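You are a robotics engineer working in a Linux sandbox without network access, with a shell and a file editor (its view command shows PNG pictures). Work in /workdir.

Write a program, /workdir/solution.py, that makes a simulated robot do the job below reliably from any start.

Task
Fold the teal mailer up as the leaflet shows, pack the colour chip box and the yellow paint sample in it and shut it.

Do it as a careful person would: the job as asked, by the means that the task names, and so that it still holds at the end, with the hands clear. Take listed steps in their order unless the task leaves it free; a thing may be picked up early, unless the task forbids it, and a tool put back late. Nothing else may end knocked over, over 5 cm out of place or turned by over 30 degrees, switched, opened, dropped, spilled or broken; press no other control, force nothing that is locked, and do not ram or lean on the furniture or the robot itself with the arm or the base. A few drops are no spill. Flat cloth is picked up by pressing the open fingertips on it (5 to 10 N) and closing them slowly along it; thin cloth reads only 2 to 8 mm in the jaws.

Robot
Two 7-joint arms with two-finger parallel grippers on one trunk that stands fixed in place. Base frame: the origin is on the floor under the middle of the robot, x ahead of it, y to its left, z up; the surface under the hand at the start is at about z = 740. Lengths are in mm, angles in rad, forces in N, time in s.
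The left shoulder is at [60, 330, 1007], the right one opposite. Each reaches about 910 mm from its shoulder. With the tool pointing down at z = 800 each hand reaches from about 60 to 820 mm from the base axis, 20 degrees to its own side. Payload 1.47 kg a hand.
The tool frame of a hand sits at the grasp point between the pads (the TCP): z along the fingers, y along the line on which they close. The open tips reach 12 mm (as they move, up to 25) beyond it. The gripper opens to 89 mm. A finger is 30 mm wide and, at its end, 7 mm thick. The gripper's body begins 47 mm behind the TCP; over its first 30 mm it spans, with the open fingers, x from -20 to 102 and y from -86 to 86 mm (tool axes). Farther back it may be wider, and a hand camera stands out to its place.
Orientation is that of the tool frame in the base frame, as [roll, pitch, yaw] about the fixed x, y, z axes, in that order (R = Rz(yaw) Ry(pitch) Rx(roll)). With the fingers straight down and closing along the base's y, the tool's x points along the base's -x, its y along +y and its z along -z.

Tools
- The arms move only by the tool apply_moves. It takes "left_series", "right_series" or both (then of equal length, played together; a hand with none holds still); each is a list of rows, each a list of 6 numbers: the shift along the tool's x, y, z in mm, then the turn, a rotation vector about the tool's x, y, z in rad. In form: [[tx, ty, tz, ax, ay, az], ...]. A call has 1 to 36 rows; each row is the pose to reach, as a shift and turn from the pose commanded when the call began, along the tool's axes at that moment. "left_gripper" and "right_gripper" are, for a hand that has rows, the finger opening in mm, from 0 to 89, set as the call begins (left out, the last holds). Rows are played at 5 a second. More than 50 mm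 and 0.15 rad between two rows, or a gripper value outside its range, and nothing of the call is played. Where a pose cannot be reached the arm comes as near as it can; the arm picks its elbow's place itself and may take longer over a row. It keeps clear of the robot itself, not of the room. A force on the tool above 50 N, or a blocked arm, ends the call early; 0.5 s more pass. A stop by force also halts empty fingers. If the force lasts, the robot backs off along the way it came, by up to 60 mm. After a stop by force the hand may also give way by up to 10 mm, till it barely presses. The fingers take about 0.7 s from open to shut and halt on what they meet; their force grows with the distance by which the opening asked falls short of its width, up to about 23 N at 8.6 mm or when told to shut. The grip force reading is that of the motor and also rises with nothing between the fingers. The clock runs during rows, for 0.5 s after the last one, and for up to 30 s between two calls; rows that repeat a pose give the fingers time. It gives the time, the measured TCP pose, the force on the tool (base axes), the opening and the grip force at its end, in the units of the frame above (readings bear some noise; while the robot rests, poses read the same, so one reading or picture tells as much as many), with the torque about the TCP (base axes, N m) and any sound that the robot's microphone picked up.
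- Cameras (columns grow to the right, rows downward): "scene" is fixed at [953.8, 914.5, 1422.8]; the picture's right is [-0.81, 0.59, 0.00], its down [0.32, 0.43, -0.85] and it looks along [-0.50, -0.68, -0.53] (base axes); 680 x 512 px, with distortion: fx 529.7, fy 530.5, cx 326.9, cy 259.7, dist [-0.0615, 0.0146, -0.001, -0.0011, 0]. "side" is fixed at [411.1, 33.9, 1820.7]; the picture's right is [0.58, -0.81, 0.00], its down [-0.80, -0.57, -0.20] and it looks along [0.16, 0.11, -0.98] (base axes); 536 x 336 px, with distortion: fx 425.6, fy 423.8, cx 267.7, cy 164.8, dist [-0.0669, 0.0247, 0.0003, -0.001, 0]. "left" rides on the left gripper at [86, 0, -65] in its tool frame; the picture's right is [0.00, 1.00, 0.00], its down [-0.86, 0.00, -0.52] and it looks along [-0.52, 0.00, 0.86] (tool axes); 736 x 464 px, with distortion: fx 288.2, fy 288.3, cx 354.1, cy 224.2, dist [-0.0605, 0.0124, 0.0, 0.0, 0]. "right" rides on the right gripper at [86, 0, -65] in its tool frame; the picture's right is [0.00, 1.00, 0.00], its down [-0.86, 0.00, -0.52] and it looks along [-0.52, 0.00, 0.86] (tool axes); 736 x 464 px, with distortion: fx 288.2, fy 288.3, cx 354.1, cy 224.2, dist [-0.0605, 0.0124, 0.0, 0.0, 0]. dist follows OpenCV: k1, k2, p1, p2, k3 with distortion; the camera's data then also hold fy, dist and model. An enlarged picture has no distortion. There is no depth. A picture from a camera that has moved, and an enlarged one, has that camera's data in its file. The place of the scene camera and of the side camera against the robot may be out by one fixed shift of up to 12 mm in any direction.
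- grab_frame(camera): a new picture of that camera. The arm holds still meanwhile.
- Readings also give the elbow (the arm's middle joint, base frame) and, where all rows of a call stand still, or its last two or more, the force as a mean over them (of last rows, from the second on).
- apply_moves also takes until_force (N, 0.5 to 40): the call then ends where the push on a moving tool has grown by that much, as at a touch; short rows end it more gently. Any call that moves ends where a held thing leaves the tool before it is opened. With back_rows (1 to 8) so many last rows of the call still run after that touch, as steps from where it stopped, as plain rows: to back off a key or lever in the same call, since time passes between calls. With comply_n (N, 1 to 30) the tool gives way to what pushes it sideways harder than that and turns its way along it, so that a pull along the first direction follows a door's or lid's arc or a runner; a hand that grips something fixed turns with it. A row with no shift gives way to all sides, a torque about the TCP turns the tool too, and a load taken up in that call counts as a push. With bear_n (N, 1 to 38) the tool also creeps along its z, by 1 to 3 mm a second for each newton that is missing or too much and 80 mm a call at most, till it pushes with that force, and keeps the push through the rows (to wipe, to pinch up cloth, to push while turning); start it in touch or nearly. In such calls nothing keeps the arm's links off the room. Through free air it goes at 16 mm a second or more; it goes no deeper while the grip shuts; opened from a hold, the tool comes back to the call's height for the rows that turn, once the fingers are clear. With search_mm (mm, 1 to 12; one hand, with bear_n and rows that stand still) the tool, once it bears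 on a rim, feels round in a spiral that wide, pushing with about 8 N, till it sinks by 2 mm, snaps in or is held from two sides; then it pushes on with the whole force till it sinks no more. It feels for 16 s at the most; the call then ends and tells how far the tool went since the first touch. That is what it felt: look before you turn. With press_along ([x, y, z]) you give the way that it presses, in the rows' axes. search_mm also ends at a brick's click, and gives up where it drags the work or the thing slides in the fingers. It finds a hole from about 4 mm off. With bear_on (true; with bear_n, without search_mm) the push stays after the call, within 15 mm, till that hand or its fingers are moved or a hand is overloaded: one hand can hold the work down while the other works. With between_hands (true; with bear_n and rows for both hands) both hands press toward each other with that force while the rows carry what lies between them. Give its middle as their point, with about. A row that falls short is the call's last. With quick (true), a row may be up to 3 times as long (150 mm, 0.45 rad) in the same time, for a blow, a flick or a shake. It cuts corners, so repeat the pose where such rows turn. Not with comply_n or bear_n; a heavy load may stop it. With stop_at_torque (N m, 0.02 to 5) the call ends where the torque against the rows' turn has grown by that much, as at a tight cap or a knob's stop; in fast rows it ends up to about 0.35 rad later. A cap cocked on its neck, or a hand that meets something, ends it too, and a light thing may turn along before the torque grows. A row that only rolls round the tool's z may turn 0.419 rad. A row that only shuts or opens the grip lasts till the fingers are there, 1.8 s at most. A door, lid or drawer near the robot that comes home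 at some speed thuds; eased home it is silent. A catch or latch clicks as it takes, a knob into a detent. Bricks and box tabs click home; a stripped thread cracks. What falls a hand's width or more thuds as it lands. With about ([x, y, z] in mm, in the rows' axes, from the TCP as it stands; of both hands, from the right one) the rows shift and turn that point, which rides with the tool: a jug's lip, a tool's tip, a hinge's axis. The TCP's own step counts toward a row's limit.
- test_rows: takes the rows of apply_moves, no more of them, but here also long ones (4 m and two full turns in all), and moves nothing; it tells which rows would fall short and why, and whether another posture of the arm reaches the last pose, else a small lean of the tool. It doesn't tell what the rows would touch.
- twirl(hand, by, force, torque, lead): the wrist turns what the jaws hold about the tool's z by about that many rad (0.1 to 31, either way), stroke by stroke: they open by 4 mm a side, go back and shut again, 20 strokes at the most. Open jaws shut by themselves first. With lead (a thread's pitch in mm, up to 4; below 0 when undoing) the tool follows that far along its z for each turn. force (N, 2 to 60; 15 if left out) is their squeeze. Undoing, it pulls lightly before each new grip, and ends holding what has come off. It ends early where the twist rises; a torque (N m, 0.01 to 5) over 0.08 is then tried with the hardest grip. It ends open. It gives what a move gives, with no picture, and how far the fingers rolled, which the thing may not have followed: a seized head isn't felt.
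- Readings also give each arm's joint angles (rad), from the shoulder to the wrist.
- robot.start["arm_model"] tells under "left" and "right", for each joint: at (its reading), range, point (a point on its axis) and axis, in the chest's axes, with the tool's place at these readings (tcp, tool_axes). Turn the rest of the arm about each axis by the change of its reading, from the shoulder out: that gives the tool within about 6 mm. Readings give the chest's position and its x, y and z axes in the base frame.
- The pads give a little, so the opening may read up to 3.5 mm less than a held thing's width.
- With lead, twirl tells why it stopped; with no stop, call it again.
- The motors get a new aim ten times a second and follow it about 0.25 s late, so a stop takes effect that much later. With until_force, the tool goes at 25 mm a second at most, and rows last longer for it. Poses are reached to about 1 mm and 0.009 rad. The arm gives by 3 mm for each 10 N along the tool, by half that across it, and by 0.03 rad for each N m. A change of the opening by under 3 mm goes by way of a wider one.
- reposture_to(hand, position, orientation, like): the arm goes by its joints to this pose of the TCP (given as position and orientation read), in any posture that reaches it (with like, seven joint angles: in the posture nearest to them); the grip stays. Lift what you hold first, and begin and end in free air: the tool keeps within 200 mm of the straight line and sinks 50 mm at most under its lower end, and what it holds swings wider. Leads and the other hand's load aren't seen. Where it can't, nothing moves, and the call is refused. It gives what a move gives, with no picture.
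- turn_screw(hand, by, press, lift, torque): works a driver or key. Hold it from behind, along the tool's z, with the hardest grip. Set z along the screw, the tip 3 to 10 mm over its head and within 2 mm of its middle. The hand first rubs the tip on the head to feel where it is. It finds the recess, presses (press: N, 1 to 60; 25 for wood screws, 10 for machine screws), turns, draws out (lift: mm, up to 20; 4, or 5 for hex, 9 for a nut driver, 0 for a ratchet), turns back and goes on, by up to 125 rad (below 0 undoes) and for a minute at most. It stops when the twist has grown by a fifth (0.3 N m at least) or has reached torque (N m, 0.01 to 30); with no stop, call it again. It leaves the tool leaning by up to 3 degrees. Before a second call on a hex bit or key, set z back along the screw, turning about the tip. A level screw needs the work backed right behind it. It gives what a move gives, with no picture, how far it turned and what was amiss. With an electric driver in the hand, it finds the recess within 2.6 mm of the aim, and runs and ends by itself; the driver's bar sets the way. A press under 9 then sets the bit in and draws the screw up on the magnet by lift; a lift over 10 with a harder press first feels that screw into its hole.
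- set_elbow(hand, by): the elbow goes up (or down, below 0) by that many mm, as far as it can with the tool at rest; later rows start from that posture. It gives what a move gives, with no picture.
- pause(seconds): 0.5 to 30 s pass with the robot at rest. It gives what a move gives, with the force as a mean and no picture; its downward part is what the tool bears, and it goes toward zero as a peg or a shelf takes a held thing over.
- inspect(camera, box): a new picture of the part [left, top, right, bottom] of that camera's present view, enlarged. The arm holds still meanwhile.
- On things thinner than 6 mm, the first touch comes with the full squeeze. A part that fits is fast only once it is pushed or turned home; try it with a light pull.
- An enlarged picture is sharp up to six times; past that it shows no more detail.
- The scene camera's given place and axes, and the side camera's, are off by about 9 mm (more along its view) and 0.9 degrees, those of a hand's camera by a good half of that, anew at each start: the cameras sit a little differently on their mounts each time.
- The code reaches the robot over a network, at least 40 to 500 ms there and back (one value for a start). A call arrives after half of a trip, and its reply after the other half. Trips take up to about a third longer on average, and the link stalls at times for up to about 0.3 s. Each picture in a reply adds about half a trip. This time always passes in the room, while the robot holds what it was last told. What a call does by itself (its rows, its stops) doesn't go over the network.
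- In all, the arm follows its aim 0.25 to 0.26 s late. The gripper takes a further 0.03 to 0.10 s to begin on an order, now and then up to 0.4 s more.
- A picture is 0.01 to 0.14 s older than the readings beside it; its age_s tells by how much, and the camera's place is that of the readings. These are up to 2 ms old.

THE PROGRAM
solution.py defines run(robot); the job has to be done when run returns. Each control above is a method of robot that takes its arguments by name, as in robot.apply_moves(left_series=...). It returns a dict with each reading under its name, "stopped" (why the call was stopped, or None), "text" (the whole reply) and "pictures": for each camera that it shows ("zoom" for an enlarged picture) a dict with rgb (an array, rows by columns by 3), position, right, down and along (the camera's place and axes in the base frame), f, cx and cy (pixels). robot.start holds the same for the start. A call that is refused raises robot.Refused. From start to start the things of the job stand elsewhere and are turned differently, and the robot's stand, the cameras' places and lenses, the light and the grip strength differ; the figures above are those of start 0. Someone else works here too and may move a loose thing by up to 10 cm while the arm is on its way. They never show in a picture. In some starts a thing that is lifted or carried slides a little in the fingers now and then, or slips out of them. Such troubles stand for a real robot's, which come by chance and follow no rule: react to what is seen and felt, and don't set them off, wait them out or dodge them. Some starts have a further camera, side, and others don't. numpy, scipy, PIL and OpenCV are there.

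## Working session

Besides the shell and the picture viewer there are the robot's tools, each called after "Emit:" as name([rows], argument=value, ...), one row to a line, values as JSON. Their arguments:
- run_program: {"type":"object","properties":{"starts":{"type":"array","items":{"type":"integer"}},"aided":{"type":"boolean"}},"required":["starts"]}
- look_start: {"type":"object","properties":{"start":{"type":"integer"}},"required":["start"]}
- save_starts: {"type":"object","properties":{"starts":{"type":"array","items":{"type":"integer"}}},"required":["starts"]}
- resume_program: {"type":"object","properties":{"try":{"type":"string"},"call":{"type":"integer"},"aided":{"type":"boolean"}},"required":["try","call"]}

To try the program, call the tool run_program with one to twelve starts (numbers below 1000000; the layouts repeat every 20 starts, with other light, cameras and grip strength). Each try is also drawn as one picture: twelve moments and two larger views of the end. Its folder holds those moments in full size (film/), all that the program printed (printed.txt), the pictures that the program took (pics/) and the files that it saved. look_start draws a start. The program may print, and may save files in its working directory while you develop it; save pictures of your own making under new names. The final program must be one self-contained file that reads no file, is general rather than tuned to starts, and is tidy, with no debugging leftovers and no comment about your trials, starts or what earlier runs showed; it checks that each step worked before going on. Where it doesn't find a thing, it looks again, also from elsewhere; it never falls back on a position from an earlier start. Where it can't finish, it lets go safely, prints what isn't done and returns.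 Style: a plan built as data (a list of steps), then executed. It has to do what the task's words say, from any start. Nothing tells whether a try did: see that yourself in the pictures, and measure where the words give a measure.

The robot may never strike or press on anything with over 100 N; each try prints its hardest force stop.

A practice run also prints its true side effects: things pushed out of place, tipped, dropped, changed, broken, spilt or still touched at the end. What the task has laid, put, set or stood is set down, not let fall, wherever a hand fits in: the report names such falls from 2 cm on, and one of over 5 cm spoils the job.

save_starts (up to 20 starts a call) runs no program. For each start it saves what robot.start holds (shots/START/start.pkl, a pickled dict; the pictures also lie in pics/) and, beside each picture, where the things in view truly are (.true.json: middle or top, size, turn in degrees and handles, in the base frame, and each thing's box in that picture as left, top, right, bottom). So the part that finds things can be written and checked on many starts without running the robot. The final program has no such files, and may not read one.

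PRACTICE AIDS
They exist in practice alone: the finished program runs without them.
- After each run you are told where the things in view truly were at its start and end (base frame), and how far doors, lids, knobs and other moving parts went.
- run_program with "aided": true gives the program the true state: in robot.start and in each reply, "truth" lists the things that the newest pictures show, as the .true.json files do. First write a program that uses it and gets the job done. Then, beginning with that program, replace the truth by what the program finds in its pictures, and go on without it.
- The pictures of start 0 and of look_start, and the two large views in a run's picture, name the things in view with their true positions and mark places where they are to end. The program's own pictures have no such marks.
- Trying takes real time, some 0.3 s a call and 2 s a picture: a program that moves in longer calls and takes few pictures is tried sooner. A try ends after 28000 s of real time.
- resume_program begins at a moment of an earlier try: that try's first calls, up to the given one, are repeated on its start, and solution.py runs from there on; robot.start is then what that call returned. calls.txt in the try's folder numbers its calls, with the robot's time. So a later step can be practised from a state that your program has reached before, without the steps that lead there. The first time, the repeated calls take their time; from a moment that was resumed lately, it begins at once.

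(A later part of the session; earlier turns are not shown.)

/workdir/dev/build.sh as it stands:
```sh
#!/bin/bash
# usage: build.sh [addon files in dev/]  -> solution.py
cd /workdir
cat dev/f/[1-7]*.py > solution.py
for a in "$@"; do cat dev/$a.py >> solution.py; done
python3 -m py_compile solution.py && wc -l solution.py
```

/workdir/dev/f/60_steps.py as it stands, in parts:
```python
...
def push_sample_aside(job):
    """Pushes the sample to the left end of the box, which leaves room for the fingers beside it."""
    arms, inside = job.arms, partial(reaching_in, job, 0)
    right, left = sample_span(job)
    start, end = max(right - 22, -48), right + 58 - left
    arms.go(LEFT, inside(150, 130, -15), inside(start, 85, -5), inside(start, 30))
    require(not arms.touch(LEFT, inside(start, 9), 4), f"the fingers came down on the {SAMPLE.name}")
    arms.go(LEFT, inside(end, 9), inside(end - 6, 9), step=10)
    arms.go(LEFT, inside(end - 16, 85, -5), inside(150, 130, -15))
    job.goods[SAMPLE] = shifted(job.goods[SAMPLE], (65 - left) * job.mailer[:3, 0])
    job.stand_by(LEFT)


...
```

```bash
cd /workdir && python3 - <<'E'
def rep(a,b):
    global s
    assert s.count(a)==1,a
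    s=s.replace(a,b)
p='dev/f/60_steps.py'; s=open(p).read()
rep("right + 58 - left\n","min(right - left + 68, 16)\n")
rep("(65 - left) * job.mailer[:3, 0]","(end + 7 - right) * job.mailer[:3, 0]")
open(p,'w').write(s)
E
(timeout 500 python3 dev/mock.py - 2 2>&1 | tail -12 | cut -c1-200); dev/build.sh log
```

```text
2 591s 289 calls way ['col'] push 0 scoop [522.0, -1.0, 28.0] parked [[589.0, 459.0], [545.0, -355.0]] []
     ('wall', 'raise_flat_side_wall:1253<roll_side_wall:1307') (np.float64(-411.8), 'elbow')
     ('wall', 'raise_flat_side_wall:1255<roll_side_wall:1307') (np.float64(-410.9), 'elbow')
1725 solution.py
```

Emit:
run_program(starts=[122,142,144,145,146,149,152,154,155,156,157,158], aided=true)

```text
start 122: the program ran to its end; ended at 664 s after 380 calls; force stops 0; side effects: none; picture: runs/066_start122/film.png
truly, at the start (base frame, mm): teal mailer middle [550.0, 85.0, 741.0], turned -78.0 degrees; colour chip box middle [542.0, -325.0, 748.0], turned -25.0 degrees; teal mailer inside top [554.0, 86.0, 743.0], turned -78.0 degrees; yellow paint sample middle [589.0, 459.0, 750.0], turned -58.0 degrees; teal mailer left front ear middle [451.0, 169.0, 741.0], turned to -0.0 degrees (shut 90.0, open 0.0); teal mailer left inner wall middle [514.0, 259.0, 741.0], turned to -0.0 degrees (shut 90.0, open 0.0); teal mailer left wall top middle [520.0, 228.0, 741.0], turned to -0.0 degrees (shut 90.0, open 0.0); teal mailer left outer wall middle [527.0, 196.0, 741.0], turned to -0.0 degrees (shut 90.0, open 0.0); teal mailer right front ear middle [493.0, -32.0, 741.0], turned to -0.0 degrees (shut 90.0, open 0.0); teal mailer front wall middle [471.0, 69.0, 741.0], turned to 0.0 degrees (shut 90.0, open 0.0); teal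 mailer left back ear middle [607.0, 202.0, 741.0], turned to 0.0 degrees (shut 90.0, open 0.0); teal mailer right outer wall middle [573.0, -26.0, 741.0], turned to -0.0 degrees (shut 90.0, open 0.0); teal mailer right wall top middle [580.0, -58.0, 741.0], turned to -0.0 degrees (shut 90.0, open 0.0); teal mailer right inner wall middle [586.0, -89.0, 741.0], turned to -0.0 degrees (shut 90.0, open 0.0); teal mailer back wall middle [629.0, 102.0, 741.0], turned to -0.0 degrees (shut 90.0, open 0.0); teal mailer left lid wing middle [688.0, 209.0, 741.0], turned to 0.0 degrees (shut 90.0, open 0.0)
truly, at the end (base frame, mm): teal mailer middle [534.0, 40.0, 741.0], turned 87.0 degrees; teal mailer right wall top middle [538.0, 120.0, 801.0], turned to 88.9 degrees (shut 90.0, open 0.0); teal mailer left wall top middle [530.0, -41.0, 800.0], turned to 91.6 degrees (shut 90.0, open 0.0); teal mailer left front ear middle [562.0, -42.0, 772.0], turned to 89.4 degrees (shut 90.0, open 0.0); teal mailer right outer wall middle [538.0, 123.0, 771.0], turned to 89.5 degrees (shut 90.0, open 0.0); teal mailer left outer wall middle [530.0, -44.0, 771.0], turned to 89.5 degrees (shut 90.0, open 0.0); teal mailer right front ear middle [570.0, 118.0, 772.0], turned to 89.4 degrees (shut 90.0, open 0.0); teal mailer right lid wing middle [536.0, 112.0, 777.0], turned to 89.5 degrees (shut 90.0, open 0.0); teal mailer right inner wall middle [538.0, 116.0, 772.0], turned to 90.4 degrees (shut 90.0, open 0.0); teal mailer left lid wing middle [529.0, -33.0, 777.0], turned to 89.0 degrees (shut 90.0, open 0.0); teal mailer left inner wall middle [530.0, -37.0, 772.0], turned to 87.7 degrees (shut 90.0, open 0.0); teal mailer lid middle [534.0, 40.0, 798.0], turned to 91.3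 degrees (shut 90.0, open 0.0); teal mailer front wall middle [588.0, 37.0, 771.0], turned to 84.0 degrees (shut 90.0, open 0.0); teal mailer tuck flap middle [583.0, 37.0, 770.0], turned to 88.1 degrees (shut 90.0, open 0.0); teal mailer back wall middle [483.0, 42.0, 771.0], turned to 91.3 degrees (shut 90.0, open 0.0); mailer leaflet middle [962.0, 99.0, 873.0], turned -96.0 degrees
truly, parts that move: teal mailer left front ear turns from 90 (shut) to 0 (open) degrees: -0 at the start, -15.3 to 162.7 on the way, 89.4 at the end; teal mailer left inner wall turns from 90 (shut) to 0 (open) degrees: -0 at the start, -0 to 106.5 on the way, 87.7 at the end; teal mailer left wall top turns from 90 (shut) to 0 (open) degrees: -0 at the start, -0.9 to 96.1 on the way, 91.6 at the end; teal mailer left outer wall turns from 90 (shut) to 0 (open) degrees: -0 at the start, -0.1 to 90.4 on the way, 89.5 at the end; teal mailer right front ear turns from 90 (shut) to 0 (open) degrees: -0 at the start, -15.3 to 163.1 on the way, 89.4 at the end; teal mailer front wall turns from 90 (shut) to 0 (open) degrees: 0 at the start, 0 to 143.9 on the way, 84 at the end; teal mailer left back ear turns from 90 (shut) to 0 (open) degrees: 0 at the start, -34.4 to 161.4 on the way, 89.5 at the end; teal mailer right outer wall turns from 90 (shut) to 0 (open) degrees: -0 at the start, -0 to 90.4 on the way, 89.5 at the end
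The mailer is folded, packed and shut.

start 142: the program ran to its end; ended at 823 s after 418 calls; force stops 0; side effects: none; picture: runs/066_start142/film.png
truly, at the start (base frame, mm): teal mailer middle [550.0, 85.0, 741.0], turned -78.0 degrees; colour chip box middle [542.0, -325.0, 748.0], turned -25.0 degrees; teal mailer inside top [554.0, 86.0, 743.0], turned -78.0 degrees; yellow paint sample middle [589.0, 459.0, 750.0], turned -58.0 degrees; teal mailer right front ear middle [493.0, -32.0, 741.0], turned to -0.0 degrees (shut 90.0, open 0.0); teal mailer right wall top middle [580.0, -58.0, 741.0], turned to -0.0 degrees (shut 90.0, open 0.0); teal mailer right inner wall middle [586.0, -89.0, 741.0], turned to -0.0 degrees (shut 90.0, open 0.0); teal mailer right outer wall middle [573.0, -26.0, 741.0], turned to -0.0 degrees (shut 90.0, open 0.0); teal mailer front wall middle [471.0, 69.0, 741.0], turned to 0.0 degrees (shut 90.0, open 0.0); teal mailer left front ear middle [451.0, 169.0, 741.0], turned to -0.0 degrees (shut 90.0, open 0.0); teal mailer left inner wall middle [514.0, 259.0, 741.0], turned to -0.0 degrees (shut 90.0, open 0.0); teal mailer left wall top middle [520.0, 228.0, 741.0], turned to -0.0 degrees (shut 90.0, open 0.0); teal mailer left outer wall middle [527.0, 196.0, 741.0], turned to -0.0 degrees (shut 90.0, open 0.0); teal mailer right back ear middle [649.0, 1.0, 741.0], turned to 0.0 degrees (shut 90.0, open 0.0); teal mailer back wall middle [629.0, 102.0, 741.0], turned to -0.0 degrees (shut 90.0, open 0.0); teal mailer left back ear middle [607.0, 202.0, 741.0], turned to 0.0 degrees (shut 90.0, open 0.0)
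truly, at the end (base frame, mm): teal mailer middle [518.0, 35.0, 741.0], turned 86.0 degrees; teal mailer left wall top middle [512.0, -45.0, 801.0], turned to 88.7 degrees (shut 90.0, open 0.0); teal mailer right wall top middle [523.0, 115.0, 800.0], turned to 90.6 degrees (shut 90.0, open 0.0); teal mailer left front ear middle [544.0, -47.0, 772.0], turned to 89.4 degrees (shut 90.0, open 0.0); teal mailer left outer wall middle [512.0, -48.0, 771.0], turned to 89.5 degrees (shut 90.0, open 0.0); teal mailer right front ear middle [555.0, 113.0, 772.0], turned to 89.4 degrees (shut 90.0, open 0.0); teal mailer right outer wall middle [524.0, 118.0, 771.0], turned to 89.5 degrees (shut 90.0, open 0.0); teal mailer left lid wing middle [511.0, -37.0, 777.0], turned to 89.0 degrees (shut 90.0, open 0.0); teal mailer left inner wall middle [512.0, -41.0, 772.0], turned to 90.6 degrees (shut 90.0, open 0.0); teal mailer right lid wing middle [522.0, 107.0, 777.0], turned to 89.1 degrees (shut 90.0, open 0.0); teal mailer right inner wall middle [523.0, 111.0, 772.0], turned to 88.7 degrees (shut 90.0, open 0.0); teal mailer lid middle [517.0, 35.0, 798.0], turned to 91.3 degrees (shut 90.0, open 0.0); teal mailer front wall middle [572.0, 31.0, 770.0], turned to 83.8 degrees (shut 90.0, open 0.0); teal mailer tuck flap middle [567.0, 32.0, 770.0], turned to 88.1 degrees (shut 90.0, open 0.0); teal mailer back wall middle [467.0, 39.0, 771.0], turned to 91.3 degrees (shut 90.0, open 0.0); mailer leaflet middle [962.0, 99.0, 873.0], turned -96.0 degrees
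truly, parts that move: teal mailer right front ear turns from 90 (shut) to 0 (open) degrees: -0 at the start, -16.3 to 163.7 on the way, 89.4 at the end; teal mailer right wall top turns from 90 (shut) to 0 (open) degrees: -0 at the start, -0 to 97.3 on the way, 90.6 at the end; teal mailer right inner wall turns from 90 (shut) to 0 (open) degrees: -0 at the start, -0 to 109 on the way, 88.7 at the end; teal mailer right outer wall turns from 90 (shut) to 0 (open) degrees: -0 at the start, -0 to 90.4 on the way, 89.5 at the end; teal mailer front wall turns from 90 (shut) to 0 (open) degrees: 0 at the start, 0 to 144.2 on the way, 83.8 at the end; teal mailer left front ear turns from 90 (shut) to 0 (open) degrees: -0 at the start, -16.3 to 162.9 on the way, 89.4 at the end; teal mailer left inner wall turns from 90 (shut) to 0 (open) degrees: -0 at the start, -0 to 108.9 on the way, 90.6 at the end; teal mailer left wall top turns from 90 (shut) to 0 (open) degrees: -0 at the start, -0.9 to 98 on the way, 88.7 at the end
Trying to move the goods out of the way: the colour chip box is not square between the fingers.
Trying to pack the yellow paint sample: it slipped out of the fingers.
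The mailer is folded, packed and shut.

start 144: the program ran to its end; ended at 638 s after 370 calls; force stops 0; side effects: none; picture: runs/066_start144/film.png
truly, at the start (base frame, mm): teal mailer middle [613.0, 34.0, 741.0], turned 152.0 degrees; colour chip box middle [533.0, -356.0, 748.0], turned -159.0 degrees; teal mailer inside top [611.0, 30.0, 743.0], turned 152.0 degrees; yellow paint sample middle [745.0, 291.0, 750.0], turned -110.0 degrees; teal mailer tuck flap middle [502.0, -174.0, 741.0], turned to -0.0 degrees (shut 90.0, open 0.0); teal mailer lid middle [537.0, -108.0, 741.0], turned to -0.0 degrees (shut 90.0, open 0.0); teal mailer left lid wing middle [620.0, -152.0, 741.0], turned to 0.0 degrees (shut 90.0, open 0.0); teal mailer right lid wing middle [455.0, -64.0, 741.0], turned to 0.0 degrees (shut 90.0, open 0.0); teal mailer back wall middle [575.0, -38.0, 741.0], turned to -0.0 degrees (shut 90.0, open 0.0); teal mailer left back ear middle [666.0, -85.0, 741.0], turned to 0.0 degrees (shut 90.0, open 0.0); teal mailer right back ear middle [485.0, 12.0, 741.0], turned to 0.0 degrees (shut 90.0, open 0.0); teal mailer left outer wall middle [713.0, -20.0, 741.0], turned to -0.0 degrees (shut 90.0, open 0.0); teal mailer left wall top middle [742.0, -35.0, 741.0], turned to -0.0 degrees (shut 90.0, open 0.0); teal mailer right outer wall middle [513.0, 87.0, 741.0], turned to -0.0 degrees (shut 90.0, open 0.0); teal mailer left inner wall middle [770.0, -50.0, 741.0], turned to -0.0 degrees (shut 90.0, open 0.0); teal mailer right wall top middle [484.0, 102.0, 741.0], turned to -0.0 degrees (shut 90.0, open 0.0)
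truly, at the end (base frame, mm): teal mailer middle [542.0, 50.0, 741.0], turned 87.0 degrees; teal mailer right wall top middle [545.0, 130.0, 801.0], turned to 90.4 degrees (shut 90.0, open 0.0); teal mailer left wall top middle [538.0, -30.0, 801.0], turned to 89.6 degrees (shut 90.0, open 0.0); teal mailer right outer wall middle [546.0, 134.0, 771.0], turned to 89.5 degrees (shut 90.0, open 0.0); teal mailer right front ear middle [578.0, 129.0, 772.0], turned to 89.4 degrees (shut 90.0, open 0.0); teal mailer right lid wing middle [544.0, 123.0, 777.0], turned to 89.0 degrees (shut 90.0, open 0.0); teal mailer right inner wall middle [545.0, 127.0, 772.0], turned to 88.9 degrees (shut 90.0, open 0.0); teal mailer left front ear middle [571.0, -31.0, 772.0], turned to 89.4 degrees (shut 90.0, open 0.0); teal mailer left outer wall middle [538.0, -33.0, 771.0], turned to 89.5 degrees (shut 90.0, open 0.0); teal mailer left lid wing middle [538.0, -22.0, 777.0], turned to 89.0 degrees (shut 90.0, open 0.0); teal mailer left inner wall middle [539.0, -26.0, 772.0], turned to 89.7 degrees (shut 90.0, open 0.0); teal mailer lid middle [542.0, 50.0, 798.0], turned to 91.3 degrees (shut 90.0, open 0.0); teal mailer tuck flap middle [591.0, 48.0, 770.0], turned to 88.1 degrees (shut 90.0, open 0.0); teal mailer front wall middle [597.0, 48.0, 770.0], turned to 83.7 degrees (shut 90.0, open 0.0); teal mailer back wall middle [491.0, 53.0, 771.0], turned to 91.3 degrees (shut 90.0, open 0.0); mailer leaflet middle [940.0, 33.0, 873.0], turned -97.0 degrees
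truly, parts that move: teal mailer tuck flap turns from 90 (shut) to 0 (open) degrees: -0 at the start, -0 to 115.5 on the way, 88.1 at the end; teal mailer lid turns from 90 (shut) to 0 (open) degrees: -0 at the start, -32.3 to 91.4 on the way, 91.3 at the end; teal mailer left lid wing turns from 90 (shut) to 0 (open) degrees: 0 at the start, 0 to 171.9 on the way, 89 at the end; teal mailer right lid wing turns from 90 (shut) to 0 (open) degrees: 0 at the start, 0 to 170 on the way, 89 at the end; teal mailer back wall turns from 90 (shut) to 0 (open) degrees: -0 at the start, -0 to 151.7 on the way, 91.3 at the end; teal mailer left back ear turns from 90 (shut) to 0 (open) degrees: 0 at the start, -36.9 to 159.5 on the way, 89.5 at the end; teal mailer right back ear turns from 90 (shut) to 0 (open) degrees: 0 at the start, -36.9 to 159.7 on the way, 89.5 at the end; teal mailer left outer wall turns from 90 (shut) to 0 (open) degrees: -0 at the start, -0.4 to 90.4 on the way, 89.5 at the end
The mailer is folded, packed and shut.

start 145: the program ran to its end; ended at 694 s after 396 calls; force stops 0; side effects: none; picture: runs/066_start145/film.png
truly, at the start (base frame, mm): teal mailer middle [506.0, -40.0, 741.0], turned -51.0 degrees; colour chip box middle [577.0, -394.0, 748.0], turned 68.0 degrees; teal mailer inside top [509.0, -37.0, 743.0], turned -51.0 degrees; yellow paint sample middle [510.0, 267.0, 750.0], turned 108.0 degrees; teal mailer left back ear middle [504.0, 90.0, 741.0], turned to 0.0 degrees (shut 90.0, open 0.0); teal mailer left lid wing middle [572.0, 134.0, 741.0], turned to 0.0 degrees (shut 90.0, open 0.0); teal mailer left wall top middle [414.0, 74.0, 741.0], turned to -0.0 degrees (shut 90.0, open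 0.0); teal mailer left outer wall middle [435.0, 48.0, 741.0], turned to -0.0 degrees (shut 90.0, open 0.0); teal mailer left inner wall middle [394.0, 99.0, 741.0], turned to -0.0 degrees (shut 90.0, open 0.0); teal mailer back wall middle [569.0, 11.0, 741.0], turned to -0.0 degrees (shut 90.0, open 0.0); teal mailer lid middle [631.0, 61.0, 741.0], turned to -0.0 degrees (shut 90.0, open 0.0); teal mailer left front ear middle [380.0, -10.0, 741.0], turned to -0.0 degrees (shut 90.0, open 0.0); teal mailer tuck flap middle [690.0, 108.0, 741.0], turned to -0.0 degrees (shut 90.0, open 0.0); teal mailer front wall middle [443.0, -90.0, 741.0], turned to 0.0 degrees (shut 90.0, open 0.0); teal mailer right front ear middle [508.0, -169.0, 741.0], turned to -0.0 degrees (shut 90.0, open 0.0); teal mailer right back ear middle [632.0, -70.0, 741.0], turned to 0.0 degrees (shut 90.0, open 0.0)
truly, at the end (base frame, mm): teal mailer middle [539.0, 35.0, 741.0], turned 90.0 degrees; teal mailer left wall top middle [538.0, -45.0, 800.0], turned to 90.8 degrees (shut 90.0, open 0.0); teal mailer right wall top middle [539.0, 115.0, 801.0], turned to 89.7 degrees (shut 90.0, open 0.0); teal mailer left front ear middle [570.0, -46.0, 772.0], turned to 89.4 degrees (shut 90.0, open 0.0); teal mailer left outer wall middle [538.0, -49.0, 771.0], turned to 89.5 degrees (shut 90.0, open 0.0); teal mailer left lid wing middle [537.0, -37.0, 777.0], turned to 90.1 degrees (shut 90.0, open 0.0); teal mailer left inner wall middle [538.0, -42.0, 772.0], turned to 88.5 degrees (shut 90.0, open 0.0); teal mailer right outer wall middle [539.0, 118.0, 771.0], turned to 89.5 degrees (shut 90.0, open 0.0); teal mailer right front ear middle [571.0, 115.0, 772.0], turned to 89.4 degrees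 (shut 90.0, open 0.0); teal mailer right lid wing middle [538.0, 107.0, 777.0], turned to 89.0 degrees (shut 90.0, open 0.0); teal mailer right inner wall middle [539.0, 111.0, 772.0], turned to 89.6 degrees (shut 90.0, open 0.0); teal mailer lid middle [538.0, 35.0, 798.0], turned to 91.3 degrees (shut 90.0, open 0.0); teal mailer tuck flap middle [588.0, 35.0, 770.0], turned to 88.0 degrees (shut 90.0, open 0.0); teal mailer front wall middle [593.0, 34.0, 770.0], turned to 83.7 degrees (shut 90.0, open 0.0); teal mailer back wall middle [488.0, 35.0, 771.0], turned to 91.3 degrees (shut 90.0, open 0.0); mailer leaflet middle [881.0, -46.0, 873.0], turned -76.0 degrees
truly, parts that move: teal mailer left back ear turns from 90 (shut) to 0 (open) degrees: 0 at the start, -36.3 to 160.3 on the way, 89.5 at the end; teal mailer left lid wing turns from 90 (shut) to 0 (open) degrees: 0 at the start, 0 to 172 on the way, 90.1 at the end; teal mailer left wall top turns from 90 (shut) to 0 (open) degrees: -0 at the start, -0.9 to 97.1 on the way, 90.8 at the end; teal mailer left outer wall turns from 90 (shut) to 0 (open) degrees: -0 at the start, -0.1 to 90.4 on the way, 89.5 at the end; teal mailer left inner wall turns from 90 (shut) to 0 (open) degrees: -0 at the start, -0 to 111.2 on the way, 88.5 at the end; teal mailer back wall turns from 90 (shut) to 0 (open) degrees: -0 at the start, -0 to 151.5 on the way, 91.3 at the end; teal mailer lid turns from 90 (shut) to 0 (open) degrees: -0 at the start, -32.8 to 91.4 on the way, 91.3 at the end; teal mailer left front ear turns from 90 (shut) to 0 (open) degrees: -0 at the start, -16.4 to 163.5 on the way, 89.4 at the end
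Trying to pack the colour chip box: it slipped out of the fingers.
The mailer is folded, packed and shut.

start 146: the program ran to its end; ended at 733 s after 378 calls; force stops 0; side effects: none; picture: runs/066_start146/film.png
truly, at the start (base frame, mm): teal mailer middle [549.0, -79.0, 741.0], turned -57.0 degrees; colour chip box middle [704.0, -349.0, 748.0], turned -97.0 degrees; teal mailer inside top [552.0, -77.0, 743.0], turned -57.0 degrees; yellow paint sample middle [648.0, 311.0, 750.0], turned -179.0 degrees; teal mailer left inner wall middle [451.0, 70.0, 741.0], turned to -0.0 degrees (shut 90.0, open 0.0); teal mailer left wall top middle [469.0, 43.0, 741.0], turned to -0.0 degrees (shut 90.0, open 0.0); teal mailer left outer wall middle [487.0, 16.0, 741.0], turned to -0.0 degrees (shut 90.0, open 0.0); teal mailer left back ear middle [559.0, 51.0, 741.0], turned to 0.0 degrees (shut 90.0, open 0.0); teal mailer left front ear middle [426.0, -37.0, 741.0], turned to -0.0 degrees (shut 90.0, open 0.0); teal mailer left lid wing middle [632.0, 88.0, 741.0], turned to 0.0 degrees (shut 90.0, open 0.0); teal mailer back wall middle [617.0, -34.0, 741.0], turned to -0.0 degrees (shut 90.0, open 0.0); teal mailer front wall middle [481.0, -123.0, 741.0], turned to 0.0 degrees (shut 90.0, open 0.0); teal mailer lid middle [683.0, 9.0, 741.0], turned to -0.0 degrees (shut 90.0, open 0.0); teal mailer tuck flap middle [746.0, 51.0, 741.0], turned to -0.0 degrees (shut 90.0, open 0.0); teal mailer right back ear middle [672.0, -121.0, 741.0], turned to 0.0 degrees (shut 90.0, open 0.0); teal mailer right outer wall middle [611.0, -173.0, 741.0], turned to -0.0 degrees (shut 90.0, open 0.0)
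truly, at the end (base frame, mm): teal mailer middle [530.0, 39.0, 741.0], turned 91.0 degrees; teal mailer left wall top middle [532.0, -41.0, 800.0], turned to 91.0 degrees (shut 90.0, open 0.0); teal mailer right wall top middle [529.0, 120.0, 801.0], turned to 90.4 degrees (shut 90.0, open 0.0); teal mailer left front ear middle [564.0, -40.0, 772.0], turned to 89.4 degrees (shut 90.0, open 0.0); teal mailer right front ear middle [561.0, 120.0, 772.0], turned to 89.4 degrees (shut 90.0, open 0.0); teal mailer left outer wall middle [532.0, -44.0, 771.0], turned to 89.5 degrees (shut 90.0, open 0.0); teal mailer right outer wall middle [529.0, 123.0, 771.0], turned to 89.5 degrees (shut 90.0, open 0.0); teal mailer left lid wing middle [530.0, -33.0, 777.0], turned to 89.0 degrees (shut 90.0, open 0.0); teal mailer left inner wall middle [532.0, -37.0, 772.0], turned to 88.3 degrees (shut 90.0, open 0.0); teal mailer right lid wing middle [528.0, 111.0, 777.0], turned to 89.9 degrees (shut 90.0, open 0.0); teal mailer right inner wall middle [529.0, 116.0, 772.0], turned to 88.9 degrees (shut 90.0, open 0.0); teal mailer lid middle [530.0, 39.0, 798.0], turned to 91.3 degrees (shut 90.0, open 0.0); teal mailer tuck flap middle [579.0, 40.0, 770.0], turned to 88.1 degrees (shut 90.0, open 0.0); teal mailer front wall middle [585.0, 40.0, 770.0], turned to 83.8 degrees (shut 90.0, open 0.0); teal mailer back wall middle [479.0, 39.0, 771.0], turned to 91.3 degrees (shut 90.0, open 0.0); mailer leaflet middle [997.0, -63.0, 873.0], turned -95.0 degrees
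truly, parts that move: teal mailer left inner wall turns from 90 (shut) to 0 (open) degrees: -0 at the start, -0 to 109 on the way, 88.3 at the end; teal mailer left wall top turns from 90 (shut) to 0 (open) degrees: -0 at the start, -0.9 to 98.1 on the way, 91 at the end; teal mailer left outer wall turns from 90 (shut) to 0 (open) degrees: -0 at the start, -0.3 to 90.4 on the way, 89.5 at the end; teal mailer left back ear turns from 90 (shut) to 0 (open) degrees: 0 at the start, -36.9 to 157 on the way, 89.5 at the end; teal mailer left front ear turns from 90 (shut) to 0 (open) degrees: -0 at the start, -16 to 163.8 on the way, 89.4 at the end; teal mailer left lid wing turns from 90 (shut) to 0 (open) degrees: 0 at the start, 0 to 169.7 on the way, 89 at the end; teal mailer back wall turns from 90 (shut) to 0 (open) degrees: -0 at the start, -0 to 151.6 on the way, 91.3 at the end; teal mailer front wall turns from 90 (shut) to 0 (open) degrees: 0 at the start, 0 to 144.1 on the way, 83.8 at the end
The mailer is folded, packed and shut.

start 149: the program ran to its end; ended at 954 s after 530 calls; force stops 0; side effects: sample box lid is still touched; sample box flap is still touched; picture: runs/066_start149/film.png
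truly, at the start (base frame, mm): teal mailer middle [504.0, 56.0, 741.0], turned -100.0 degrees; colour chip box middle [534.0, -185.0, 748.0], turned -107.0 degrees; teal mailer inside top [508.0, 55.0, 743.0], turned -100.0 degrees; yellow paint sample middle [611.0, 310.0, 750.0], turned 91.0 degrees; teal mailer right inner wall middle [472.0, -119.0, 741.0], turned to -0.0 degrees (shut 90.0, open 0.0); teal mailer right wall top middle [478.0, -87.0, 741.0], turned to -0.0 degrees (shut 90.0, open 0.0); teal mailer right outer wall middle [484.0, -55.0, 741.0], turned to -0.0 degrees (shut 90.0, open 0.0); teal mailer right front ear middle [407.0, -30.0, 741.0], turned to -0.0 degrees (shut 90.0, open 0.0); teal mailer left inner wall middle [536.0, 231.0, 741.0], turned to -0.0 degrees (shut 90.0, open 0.0); teal mailer left wall top middle [531.0, 200.0, 741.0], turned to -0.0 degrees (shut 90.0, open 0.0); teal mailer right back ear middle [564.0, -59.0, 741.0], turned to 0.0 degrees (shut 90.0, open 0.0); teal mailer left front ear middle [444.0, 171.0, 741.0], turned to -0.0 degrees (shut 90.0, open 0.0); teal mailer left outer wall middle [525.0, 167.0, 741.0], turned to -0.0 degrees (shut 90.0, open 0.0); teal mailer front wall middle [425.0, 71.0, 741.0], turned to 0.0 degrees (shut 90.0, open 0.0); teal mailer right lid wing middle [645.0, -65.0, 741.0], turned to 0.0 degrees (shut 90.0, open 0.0); teal mailer left back ear middle [601.0, 143.0, 741.0], turned to 0.0 degrees (shut 90.0, open 0.0)
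truly, at the end (base frame, mm): teal mailer middle [523.0, 116.0, 788.0], turned -11.0 degrees; colour chip box middle [547.0, 130.0, 784.0], turned 87.0 degrees; teal mailer inside top [524.0, 120.0, 787.0], turned -11.0 degrees; yellow paint sample middle [589.0, 121.0, 779.0], turned 87.0 degrees; teal mailer tuck flap middle [566.0, 235.0, 896.0], turned to 86.1 degrees (shut 90.0, open 0.0); teal mailer lid middle [554.0, 225.0, 840.0], turned to 2.6 degrees (shut 90.0, open 0.0); teal mailer left lid wing middle [482.0, 222.0, 867.0], turned to 87.1 degrees (shut 90.0, open 0.0); teal mailer right lid wing middle [624.0, 195.0, 841.0], turned to 85.9 degrees (shut 90.0, open 0.0); teal mailer left wall top middle [461.0, 162.0, 850.0], turned to 87.7 degrees (shut 90.0, open 0.0); teal mailer back wall middle [534.0, 177.0, 781.0], turned to 83.1 degrees (shut 90.0, open 0.0); teal mailer right inner wall middle [636.0, 128.0, 816.0], turned to 61.4 degrees (shut 90.0, open 0.0); teal mailer left inner wall middle [457.0, 146.0, 827.0], turned to 91.6 degrees (shut 90.0, open 0.0); teal mailer right back ear middle [614.0, 144.0, 779.0], turned to 80.1 degrees (shut 90.0, open 0.0); teal mailer left outer wall middle [450.0, 147.0, 827.0], turned to 89.5 degrees (shut 90.0, open 0.0); teal mailer front wall middle [528.0, 87.0, 841.0], turned to 86.6 degrees (shut 90.0, open 0.0); teal mailer left front ear middle [452.0, 120.0, 843.0], turned to 89.4 degrees (shut 90.0, open 0.0)
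truly, parts that move: teal mailer right inner wall turns from 90 (shut) to 0 (open) degrees: -0 at the start, -0 to 106.5 on the way, 61.4 at the end; teal mailer right wall top turns from 90 (shut) to 0 (open) degrees: -0 at the start, -0 to 93.4 on the way, 53.1 at the end; teal mailer right outer wall turns from 90 (shut) to 0 (open) degrees: -0 at the start, -0.3 to 90.4 on the way, 39.1 at the end; teal mailer right front ear turns from 90 (shut) to 0 (open) degrees: -0 at the start, -16.6 to 165.9 on the way, 86.1 at the end; teal mailer left inner wall turns from 90 (shut) to 0 (open) degrees: -0 at the start, -0 to 109.3 on the way, 91.6 at the end; teal mailer left wall top turns from 90 (shut) to 0 (open) degrees: -0 at the start, -0.8 to 92.3 on the way, 87.7 at the end; teal mailer right back ear turns from 90 (shut) to 0 (open) degrees: 0 at the start, -38.5 to 159.5 on the way, 80.1 at the end; teal mailer left front ear turns from 90 (shut) to 0 (open) degrees: -0 at the start, -16.6 to 165.5 on the way, 89.4 at the end
Trying to roll in the left side wall: the rolled wall is not square between the fingers.
Trying to shut the lid: the lid is stuck.
Trying to slide the mailer to the workplace: a finger came down on the front wall.
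Trying to shut the lid: the lid is stuck.
Trying to shut the lid: the lid is stuck.
Giving up: the mailer is not to be seen.
Not done: shut the lid.

start 152: the program ran to its end; ended at 666 s after 392 calls; force stops 0; side effects: none; picture: runs/066_start152/film.png
truly, at the start (base frame, mm): teal mailer middle [616.0, -164.0, 741.0], turned 67.0 degrees; colour chip box middle [538.0, -492.0, 748.0], turned 30.0 degrees; teal mailer inside top [612.0, -162.0, 743.0], turned 67.0 degrees; yellow paint sample middle [567.0, 308.0, 750.0], turned 178.0 degrees; teal mailer right lid wing middle [505.0, -15.0, 741.0], turned to 0.0 degrees (shut 90.0, open 0.0); teal mailer tuck flap middle [399.0, -72.0, 741.0], turned to -0.0 degrees (shut 90.0, open 0.0); teal mailer right back ear middle [583.0, -38.0, 741.0], turned to 0.0 degrees (shut 90.0, open 0.0); teal mailer lid middle [468.0, -101.0, 741.0], turned to -0.0 degrees (shut 90.0, open 0.0); teal mailer left inner wall middle [547.0, -327.0, 741.0], turned to -0.0 degrees (shut 90.0, open 0.0); teal mailer back wall middle [541.0, -132.0, 741.0], turned to -0.0 degrees (shut 90.0, open 0.0); teal mailer left wall top middle [559.0, -298.0, 741.0], turned to -0.0 degrees (shut 90.0, open 0.0); teal mailer right wall top middle [673.0, -29.0, 741.0], turned to -0.0 degrees (shut 90.0, open 0.0); teal mailer left back ear middle [503.0, -227.0, 741.0], turned to 0.0 degrees (shut 90.0, open 0.0); teal mailer right inner wall middle [685.0, 0.0, 741.0], turned to -0.0 degrees (shut 90.0, open 0.0); teal mailer right outer wall middle [660.0, -59.0, 741.0], turned to -0.0 degrees (shut 90.0, open 0.0); teal mailer left outer wall middle [572.0, -268.0, 741.0], turned to -0.0 degrees (shut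 90.0, open 0.0)
truly, at the end (base frame, mm): teal mailer middle [539.0, 38.0, 741.0], turned 90.0 degrees; teal mailer left wall top middle [539.0, -42.0, 801.0], turned to 89.2 degrees (shut 90.0, open 0.0); teal mailer right wall top middle [538.0, 119.0, 801.0], turned to 88.9 degrees (shut 90.0, open 0.0); teal mailer left front ear middle [571.0, -42.0, 772.0], turned to 89.4 degrees (shut 90.0, open 0.0); teal mailer left outer wall middle [539.0, -45.0, 771.0], turned to 89.5 degrees (shut 90.0, open 0.0); teal mailer right front ear middle [570.0, 119.0, 772.0], turned to 89.4 degrees (shut 90.0, open 0.0); teal mailer right outer wall middle [538.0, 122.0, 771.0], turned to 89.5 degrees (shut 90.0, open 0.0); teal mailer left lid wing middle [538.0, -34.0, 777.0], turned to 89.0 degrees (shut 90.0, open 0.0); teal mailer left inner wall middle [539.0, -38.0, 772.0], turned to 90.1 degrees (shut 90.0, open 0.0); teal mailer right lid wing middle [537.0, 111.0, 777.0], turned to 89.0 degrees (shut 90.0, open 0.0); teal mailer right inner wall middle [538.0, 115.0, 772.0], turned to 90.4 degrees (shut 90.0, open 0.0); teal mailer lid middle [538.0, 38.0, 798.0], turned to 91.3 degrees (shut 90.0, open 0.0); teal mailer tuck flap middle [588.0, 39.0, 770.0], turned to 88.0 degrees (shut 90.0, open 0.0); teal mailer front wall middle [593.0, 39.0, 770.0], turned to 83.5 degrees (shut 90.0, open 0.0); teal mailer back wall middle [488.0, 38.0, 771.0], turned to 91.3 degrees (shut 90.0, open 0.0); mailer leaflet middle [914.0, -106.0, 873.0], turned -92.0 degrees
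truly, parts that move: teal mailer right lid wing turns from 90 (shut) to 0 (open) degrees: 0 at the start, 0 to 171 on the way, 89 at the end; teal mailer tuck flap turns from 90 (shut) to 0 (open) degrees: -0 at the start, -0.3 to 117.3 on the way, 88 at the end; teal mailer right back ear turns from 90 (shut) to 0 (open) degrees: 0 at the start, -39.7 to 160.6 on the way, 89.5 at the end; teal mailer lid turns from 90 (shut) to 0 (open) degrees: -0 at the start, -32.3 to 91.4 on the way, 91.3 at the end; teal mailer left inner wall turns from 90 (shut) to 0 (open) degrees: -0 at the start, -0 to 108.7 on the way, 90.1 at the end; teal mailer back wall turns from 90 (shut) to 0 (open) degrees: -0 at the start, -0 to 152.5 on the way, 91.3 at the end; teal mailer left wall top turns from 90 (shut) to 0 (open) degrees: -0 at the start, -0.8 to 96.9 on the way, 89.2 at the end; teal mailer right wall top turns from 90 (shut) to 0 (open) degrees: -0 at the start, -0 to 94.3 on the way, 88.9 at the end
Trying to pack the colour chip box: the colour chip box is not square between the fingers.
The mailer is folded, packed and shut.

start 154: the program ran to its end; ended at 707 s after 377 calls; force stops 0; side effects: none; picture: runs/066_start154/film.png
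truly, at the start (base frame, mm): teal mailer middle [561.0, -97.0, 741.0], turned -140.0 degrees; colour chip box middle [597.0, -401.0, 748.0], turned -167.0 degrees; teal mailer inside top [564.0, -100.0, 743.0], turned -140.0 degrees; yellow paint sample middle [457.0, 197.0, 750.0], turned 14.0 degrees; teal mailer front wall middle [510.0, -35.0, 741.0], turned to 0.0 degrees (shut 90.0, open 0.0); teal mailer left front ear middle [589.0, 29.0, 741.0], turned to -0.0 degrees (shut 90.0, open 0.0); teal mailer right front ear middle [432.0, -101.0, 741.0], turned to -0.0 degrees (shut 90.0, open 0.0); teal mailer left outer wall middle [648.0, -25.0, 741.0], turned to -0.0 degrees (shut 90.0, open 0.0); teal mailer right inner wall middle [424.0, -210.0, 741.0], turned to -0.0 degrees (shut 90.0, open 0.0); teal mailer left wall top middle [674.0, -4.0, 741.0], turned to -0.0 degrees (shut 90.0, open 0.0); teal mailer right outer wall middle [474.0, -169.0, 741.0], turned to -0.0 degrees (shut 90.0, open 0.0); teal mailer right wall top middle [449.0, -190.0, 741.0], turned to -0.0 degrees (shut 90.0, open 0.0); teal mailer left inner wall middle [698.0, 16.0, 741.0], turned to -0.0 degrees (shut 90.0, open 0.0); teal mailer right back ear middle [533.0, -224.0, 741.0], turned to 0.0 degrees (shut 90.0, open 0.0); teal mailer back wall middle [613.0, -160.0, 741.0], turned to -0.0 degrees (shut 90.0, open 0.0); teal mailer left back ear middle [691.0, -93.0, 741.0], turned to 0.0 degrees (shut 90.0, open 0.0)
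truly, at the end (base frame, mm): teal mailer middle [531.0, 36.0, 741.0], turned 92.0 degrees; teal mailer left wall top middle [534.0, -44.0, 800.0], turned to 90.8 degrees (shut 90.0, open 0.0); teal mailer right wall top middle [528.0, 116.0, 800.0], turned to 91.3 degrees (shut 90.0, open 0.0); teal mailer left outer wall middle [534.0, -47.0, 771.0], turned to 89.5 degrees (shut 90.0, open 0.0); teal mailer left front ear middle [566.0, -42.0, 772.0], turned to 89.4 degrees (shut 90.0, open 0.0); teal mailer right front ear middle [560.0, 118.0, 772.0], turned to 89.4 degrees (shut 90.0, open 0.0); teal mailer left lid wing middle [533.0, -36.0, 777.0], turned to 89.0 degrees (shut 90.0, open 0.0); teal mailer left inner wall middle [534.0, -40.0, 772.0], turned to 88.5 degrees (shut 90.0, open 0.0); teal mailer right outer wall middle [527.0, 120.0, 771.0], turned to 89.5 degrees (shut 90.0, open 0.0); teal mailer right lid wing middle [527.0, 109.0, 777.0], turned to 89.0 degrees (shut 90.0, open 0.0); teal mailer right inner wall middle [528.0, 113.0, 772.0], turned to 88.0 degrees (shut 90.0, open 0.0); teal mailer lid middle [531.0, 36.0, 798.0], turned to 91.3 degrees (shut 90.0, open 0.0); teal mailer tuck flap middle [580.0, 38.0, 770.0], turned to 88.1 degrees (shut 90.0, open 0.0); teal mailer front wall middle [586.0, 39.0, 770.0], turned to 83.9 degrees (shut 90.0, open 0.0); teal mailer back wall middle [480.0, 34.0, 771.0], turned to 91.3 degrees (shut 90.0, open 0.0); mailer leaflet middle [933.0, -36.0, 873.0], turned -74.0 degrees
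truly, parts that move: teal mailer front wall turns from 90 (shut) to 0 (open) degrees: 0 at the start, 0 to 144.2 on the way, 83.9 at the end; teal mailer left front ear turns from 90 (shut) to 0 (open) degrees: -0 at the start, -16.1 to 163.8 on the way, 89.4 at the end; teal mailer right front ear turns from 90 (shut) to 0 (open) degrees: -0 at the start, -16.1 to 163.4 on the way, 89.4 at the end; teal mailer left outer wall turns from 90 (shut) to 0 (open) degrees: -0 at the start, -0.1 to 90.4 on the way, 89.5 at the end; teal mailer right inner wall turns from 90 (shut) to 0 (open) degrees: -0 at the start, -0 to 108.9 on the way, 88 at the end; teal mailer left wall top turns from 90 (shut) to 0 (open) degrees: -0 at the start, -0.9 to 97.2 on the way, 90.8 at the end; teal mailer right outer wall turns from 90 (shut) to 0 (open) degrees: -0 at the start, -0 to 90.4 on the way, 89.5 at the end; teal mailer right wall top turns from 90 (shut) to 0 (open) degrees: -0 at the start, -0 to 93.1 on the way, 91.3 at the end
The mailer is folded, packed and shut.

start 155: the program ran to its end; ended at 648 s after 380 calls; force stops 0; side effects: none; picture: runs/066_start155/film.png
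truly, at the start (base frame, mm): teal mailer middle [544.0, 54.0, 741.0], turned -8.0 degrees; colour chip box middle [475.0, -109.0, 748.0], turned -157.0 degrees; teal mailer inside top [544.0, 58.0, 743.0], turned -8.0 degrees; yellow paint sample middle [465.0, 400.0, 750.0], turned -59.0 degrees; teal mailer left front ear middle [431.0, -10.0, 741.0], turned to -0.0 degrees (shut 90.0, open 0.0); teal mailer front wall middle [532.0, -26.0, 741.0], turned to 0.0 degrees (shut 90.0, open 0.0); teal mailer left outer wall middle [432.0, 70.0, 741.0], turned to -0.0 degrees (shut 90.0, open 0.0); teal mailer left wall top middle [399.0, 75.0, 741.0], turned to -0.0 degrees (shut 90.0, open 0.0); teal mailer left inner wall middle [368.0, 80.0, 741.0], turned to -0.0 degrees (shut 90.0, open 0.0); teal mailer right front ear middle [634.0, -39.0, 741.0], turned to -0.0 degrees (shut 90.0, open 0.0); teal mailer left back ear middle [453.0, 148.0, 741.0], turned to 0.0 degrees (shut 90.0, open 0.0); teal mailer back wall middle [555.0, 135.0, 741.0], turned to -0.0 degrees (shut 90.0, open 0.0); teal mailer right outer wall middle [655.0, 38.0, 741.0], turned to -0.0 degrees (shut 90.0, open 0.0); teal mailer left lid wing middle [474.0, 226.0, 741.0], turned to 0.0 degrees (shut 90.0, open 0.0); teal mailer right wall top middle [688.0, 33.0, 741.0], turned to -0.0 degrees (shut 90.0, open 0.0); teal mailer right back ear middle [656.0, 118.0, 741.0], turned to 0.0 degrees (shut 90.0, open 0.0)
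truly, at the end (base frame, mm): teal mailer middle [537.0, 42.0, 741.0], turned 92.0 degrees; teal mailer right wall top middle [534.0, 122.0, 801.0], turned to 88.1 degrees (shut 90.0, open 0.0); teal mailer left wall top middle [539.0, -38.0, 801.0], turned to 90.4 degrees (shut 90.0, open 0.0); teal mailer right front ear middle [567.0, 123.0, 772.0], turned to 89.4 degrees (shut 90.0, open 0.0); teal mailer right outer wall middle [534.0, 125.0, 771.0], turned to 89.5 degrees (shut 90.0, open 0.0); teal mailer left outer wall middle [540.0, -42.0, 771.0], turned to 89.5 degrees (shut 90.0, open 0.0); teal mailer left front ear middle [572.0, -37.0, 772.0], turned to 89.4 degrees (shut 90.0, open 0.0); teal mailer right lid wing middle [534.0, 114.0, 777.0], turned to 89.8 degrees (shut 90.0, open 0.0); teal mailer right inner wall middle [535.0, 118.0, 772.0], turned to 91.2 degrees (shut 90.0, open 0.0); teal mailer left lid wing middle [538.0, -31.0, 777.0], turned to 89.1 degrees (shut 90.0, open 0.0); teal mailer left inner wall middle [539.0, -35.0, 772.0], turned to 88.9 degrees (shut 90.0, open 0.0); teal mailer lid middle [537.0, 42.0, 798.0], turned to 91.3 degrees (shut 90.0, open 0.0); teal mailer tuck flap middle [586.0, 43.0, 770.0], turned to 88.0 degrees (shut 90.0, open 0.0); teal mailer front wall middle [592.0, 43.0, 770.0], turned to 83.7 degrees (shut 90.0, open 0.0); teal mailer back wall middle [486.0, 40.0, 771.0], turned to 91.3 degrees (shut 90.0, open 0.0); mailer leaflet middle [861.0, 99.0, 873.0], turned -88.0 degrees
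truly, parts that move: teal mailer left front ear turns from 90 (shut) to 0 (open) degrees: -0 at the start, -16.2 to 163.7 on the way, 89.4 at the end; teal mailer front wall turns from 90 (shut) to 0 (open) degrees: 0 at the start, 0 to 144.1 on the way, 83.7 at the end; teal mailer left outer wall turns from 90 (shut) to 0 (open) degrees: -0 at the start, -0.1 to 90.4 on the way, 89.5 at the end; teal mailer left wall top turns from 90 (shut) to 0 (open) degrees: -0 at the start, -0.9 to 93.8 on the way, 90.4 at the end; teal mailer left inner wall turns from 90 (shut) to 0 (open) degrees: -0 at the start, -0 to 109.3 on the way, 88.9 at the end; teal mailer right front ear turns from 90 (shut) to 0 (open) degrees: -0 at the start, -16.2 to 164.2 on the way, 89.4 at the end; teal mailer left back ear turns from 90 (shut) to 0 (open) degrees: 0 at the start, -35.6 to 160.7 on the way, 89.5 at the end; teal mailer back wall turns from 90 (shut) to 0 (open) degrees: -0 at the start, -0 to 151.3 on the way, 91.3 at the end
The mailer is folded, packed and shut.

start 156: the program ran to its end; ended at 733 s after 392 calls; force stops 0; side effects: none; picture: runs/066_start156/film.png
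truly, at the start (base frame, mm): teal mailer middle [590.0, 74.0, 741.0], turned -67.0 degrees; colour chip box middle [732.0, -143.0, 748.0], turned -99.0 degrees; teal mailer inside top [594.0, 76.0, 743.0], turned -67.0 degrees; yellow paint sample middle [630.0, 306.0, 750.0], turned -152.0 degrees; teal mailer right front ear middle [557.0, -51.0, 741.0], turned to -0.0 degrees (shut 90.0, open 0.0); teal mailer left inner wall middle [520.0, 238.0, 741.0], turned to -0.0 degrees (shut 90.0, open 0.0); teal mailer front wall middle [516.0, 42.0, 741.0], turned to 0.0 degrees (shut 90.0, open 0.0); teal mailer left wall top middle [533.0, 208.0, 741.0], turned to -0.0 degrees (shut 90.0, open 0.0); teal mailer left back ear middle [623.0, 199.0, 741.0], turned to 0.0 degrees (shut 90.0, open 0.0); teal mailer left outer wall middle [546.0, 178.0, 741.0], turned to -0.0 degrees (shut 90.0, open 0.0); teal mailer right outer wall middle [635.0, -30.0, 741.0], turned to -0.0 degrees (shut 90.0, open 0.0); teal mailer right wall top middle [648.0, -60.0, 741.0], turned to -0.0 degrees (shut 90.0, open 0.0); teal mailer right inner wall middle [660.0, -89.0, 741.0], turned to -0.0 degrees (shut 90.0, open 0.0); teal mailer left lid wing middle [701.0, 223.0, 741.0], turned to 0.0 degrees (shut 90.0, open 0.0); teal mailer left front ear middle [477.0, 137.0, 741.0], turned to -0.0 degrees (shut 90.0, open 0.0); teal mailer right back ear middle [704.0, 11.0, 741.0], turned to 0.0 degrees (shut 90.0, open 0.0)
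truly, at the end (base frame, mm): teal mailer middle [543.0, 39.0, 741.0], turned 86.0 degrees; teal mailer right wall top middle [549.0, 119.0, 801.0], turned to 89.3 degrees (shut 90.0, open 0.0); teal mailer left wall top middle [537.0, -41.0, 801.0], turned to 90.0 degrees (shut 90.0, open 0.0); teal mailer left front ear middle [569.0, -44.0, 772.0], turned to 89.4 degrees (shut 90.0, open 0.0); teal mailer left outer wall middle [536.0, -44.0, 771.0], turned to 89.5 degrees (shut 90.0, open 0.0); teal mailer right outer wall middle [549.0, 122.0, 771.0], turned to 89.5 degrees (shut 90.0, open 0.0); teal mailer right front ear middle [581.0, 116.0, 772.0], turned to 89.4 degrees (shut 90.0, open 0.0); teal mailer left lid wing middle [536.0, -33.0, 777.0], turned to 89.0 degrees (shut 90.0, open 0.0); teal mailer left inner wall middle [537.0, -37.0, 772.0], turned to 89.3 degrees (shut 90.0, open 0.0); teal mailer right lid wing middle [547.0, 111.0, 777.0], turned to 89.6 degrees (shut 90.0, open 0.0); teal mailer right inner wall middle [549.0, 115.0, 772.0], turned to 90.0 degrees (shut 90.0, open 0.0); teal mailer lid middle [543.0, 39.0, 798.0], turned to 91.3 degrees (shut 90.0, open 0.0); teal mailer front wall middle [597.0, 35.0, 770.0], turned to 83.6 degrees (shut 90.0, open 0.0); teal mailer tuck flap middle [592.0, 35.0, 770.0], turned to 88.1 degrees (shut 90.0, open 0.0); teal mailer back wall middle [492.0, 43.0, 771.0], turned to 91.3 degrees (shut 90.0, open 0.0)
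truly, parts that move: teal mailer right front ear turns from 90 (shut) to 0 (open) degrees: -0 at the start, -16.8 to 163.2 on the way, 89.4 at the end; teal mailer left inner wall turns from 90 (shut) to 0 (open) degrees: -0 at the start, -0 to 108 on the way, 89.3 at the end; teal mailer front wall turns from 90 (shut) to 0 (open) degrees: 0 at the start, 0 to 144.4 on the way, 83.6 at the end; teal mailer left wall top turns from 90 (shut) to 0 (open) degrees: -0 at the start, -0.9 to 97.6 on the way, 90 at the end; teal mailer left back ear turns from 90 (shut) to 0 (open) degrees: 0 at the start, -37.1 to 157.8 on the way, 89.5 at the end; teal mailer left outer wall turns from 90 (shut) to 0 (open) degrees: -0 at the start, -0.2 to 90.4 on the way, 89.5 at the end; teal mailer right outer wall turns from 90 (shut) to 0 (open) degrees: -0 at the start, -0 to 90.4 on the way, 89.5 at the end; teal mailer right wall top turns from 90 (shut) to 0 (open) degrees: -0 at the start, -0 to 94.2 on the way, 89.3 at the end
The mailer is folded, packed and shut.

start 157: the program ran to its end; ended at 834 s after 462 calls; force stops 0; side effects: none; picture: runs/066_start157/film.png
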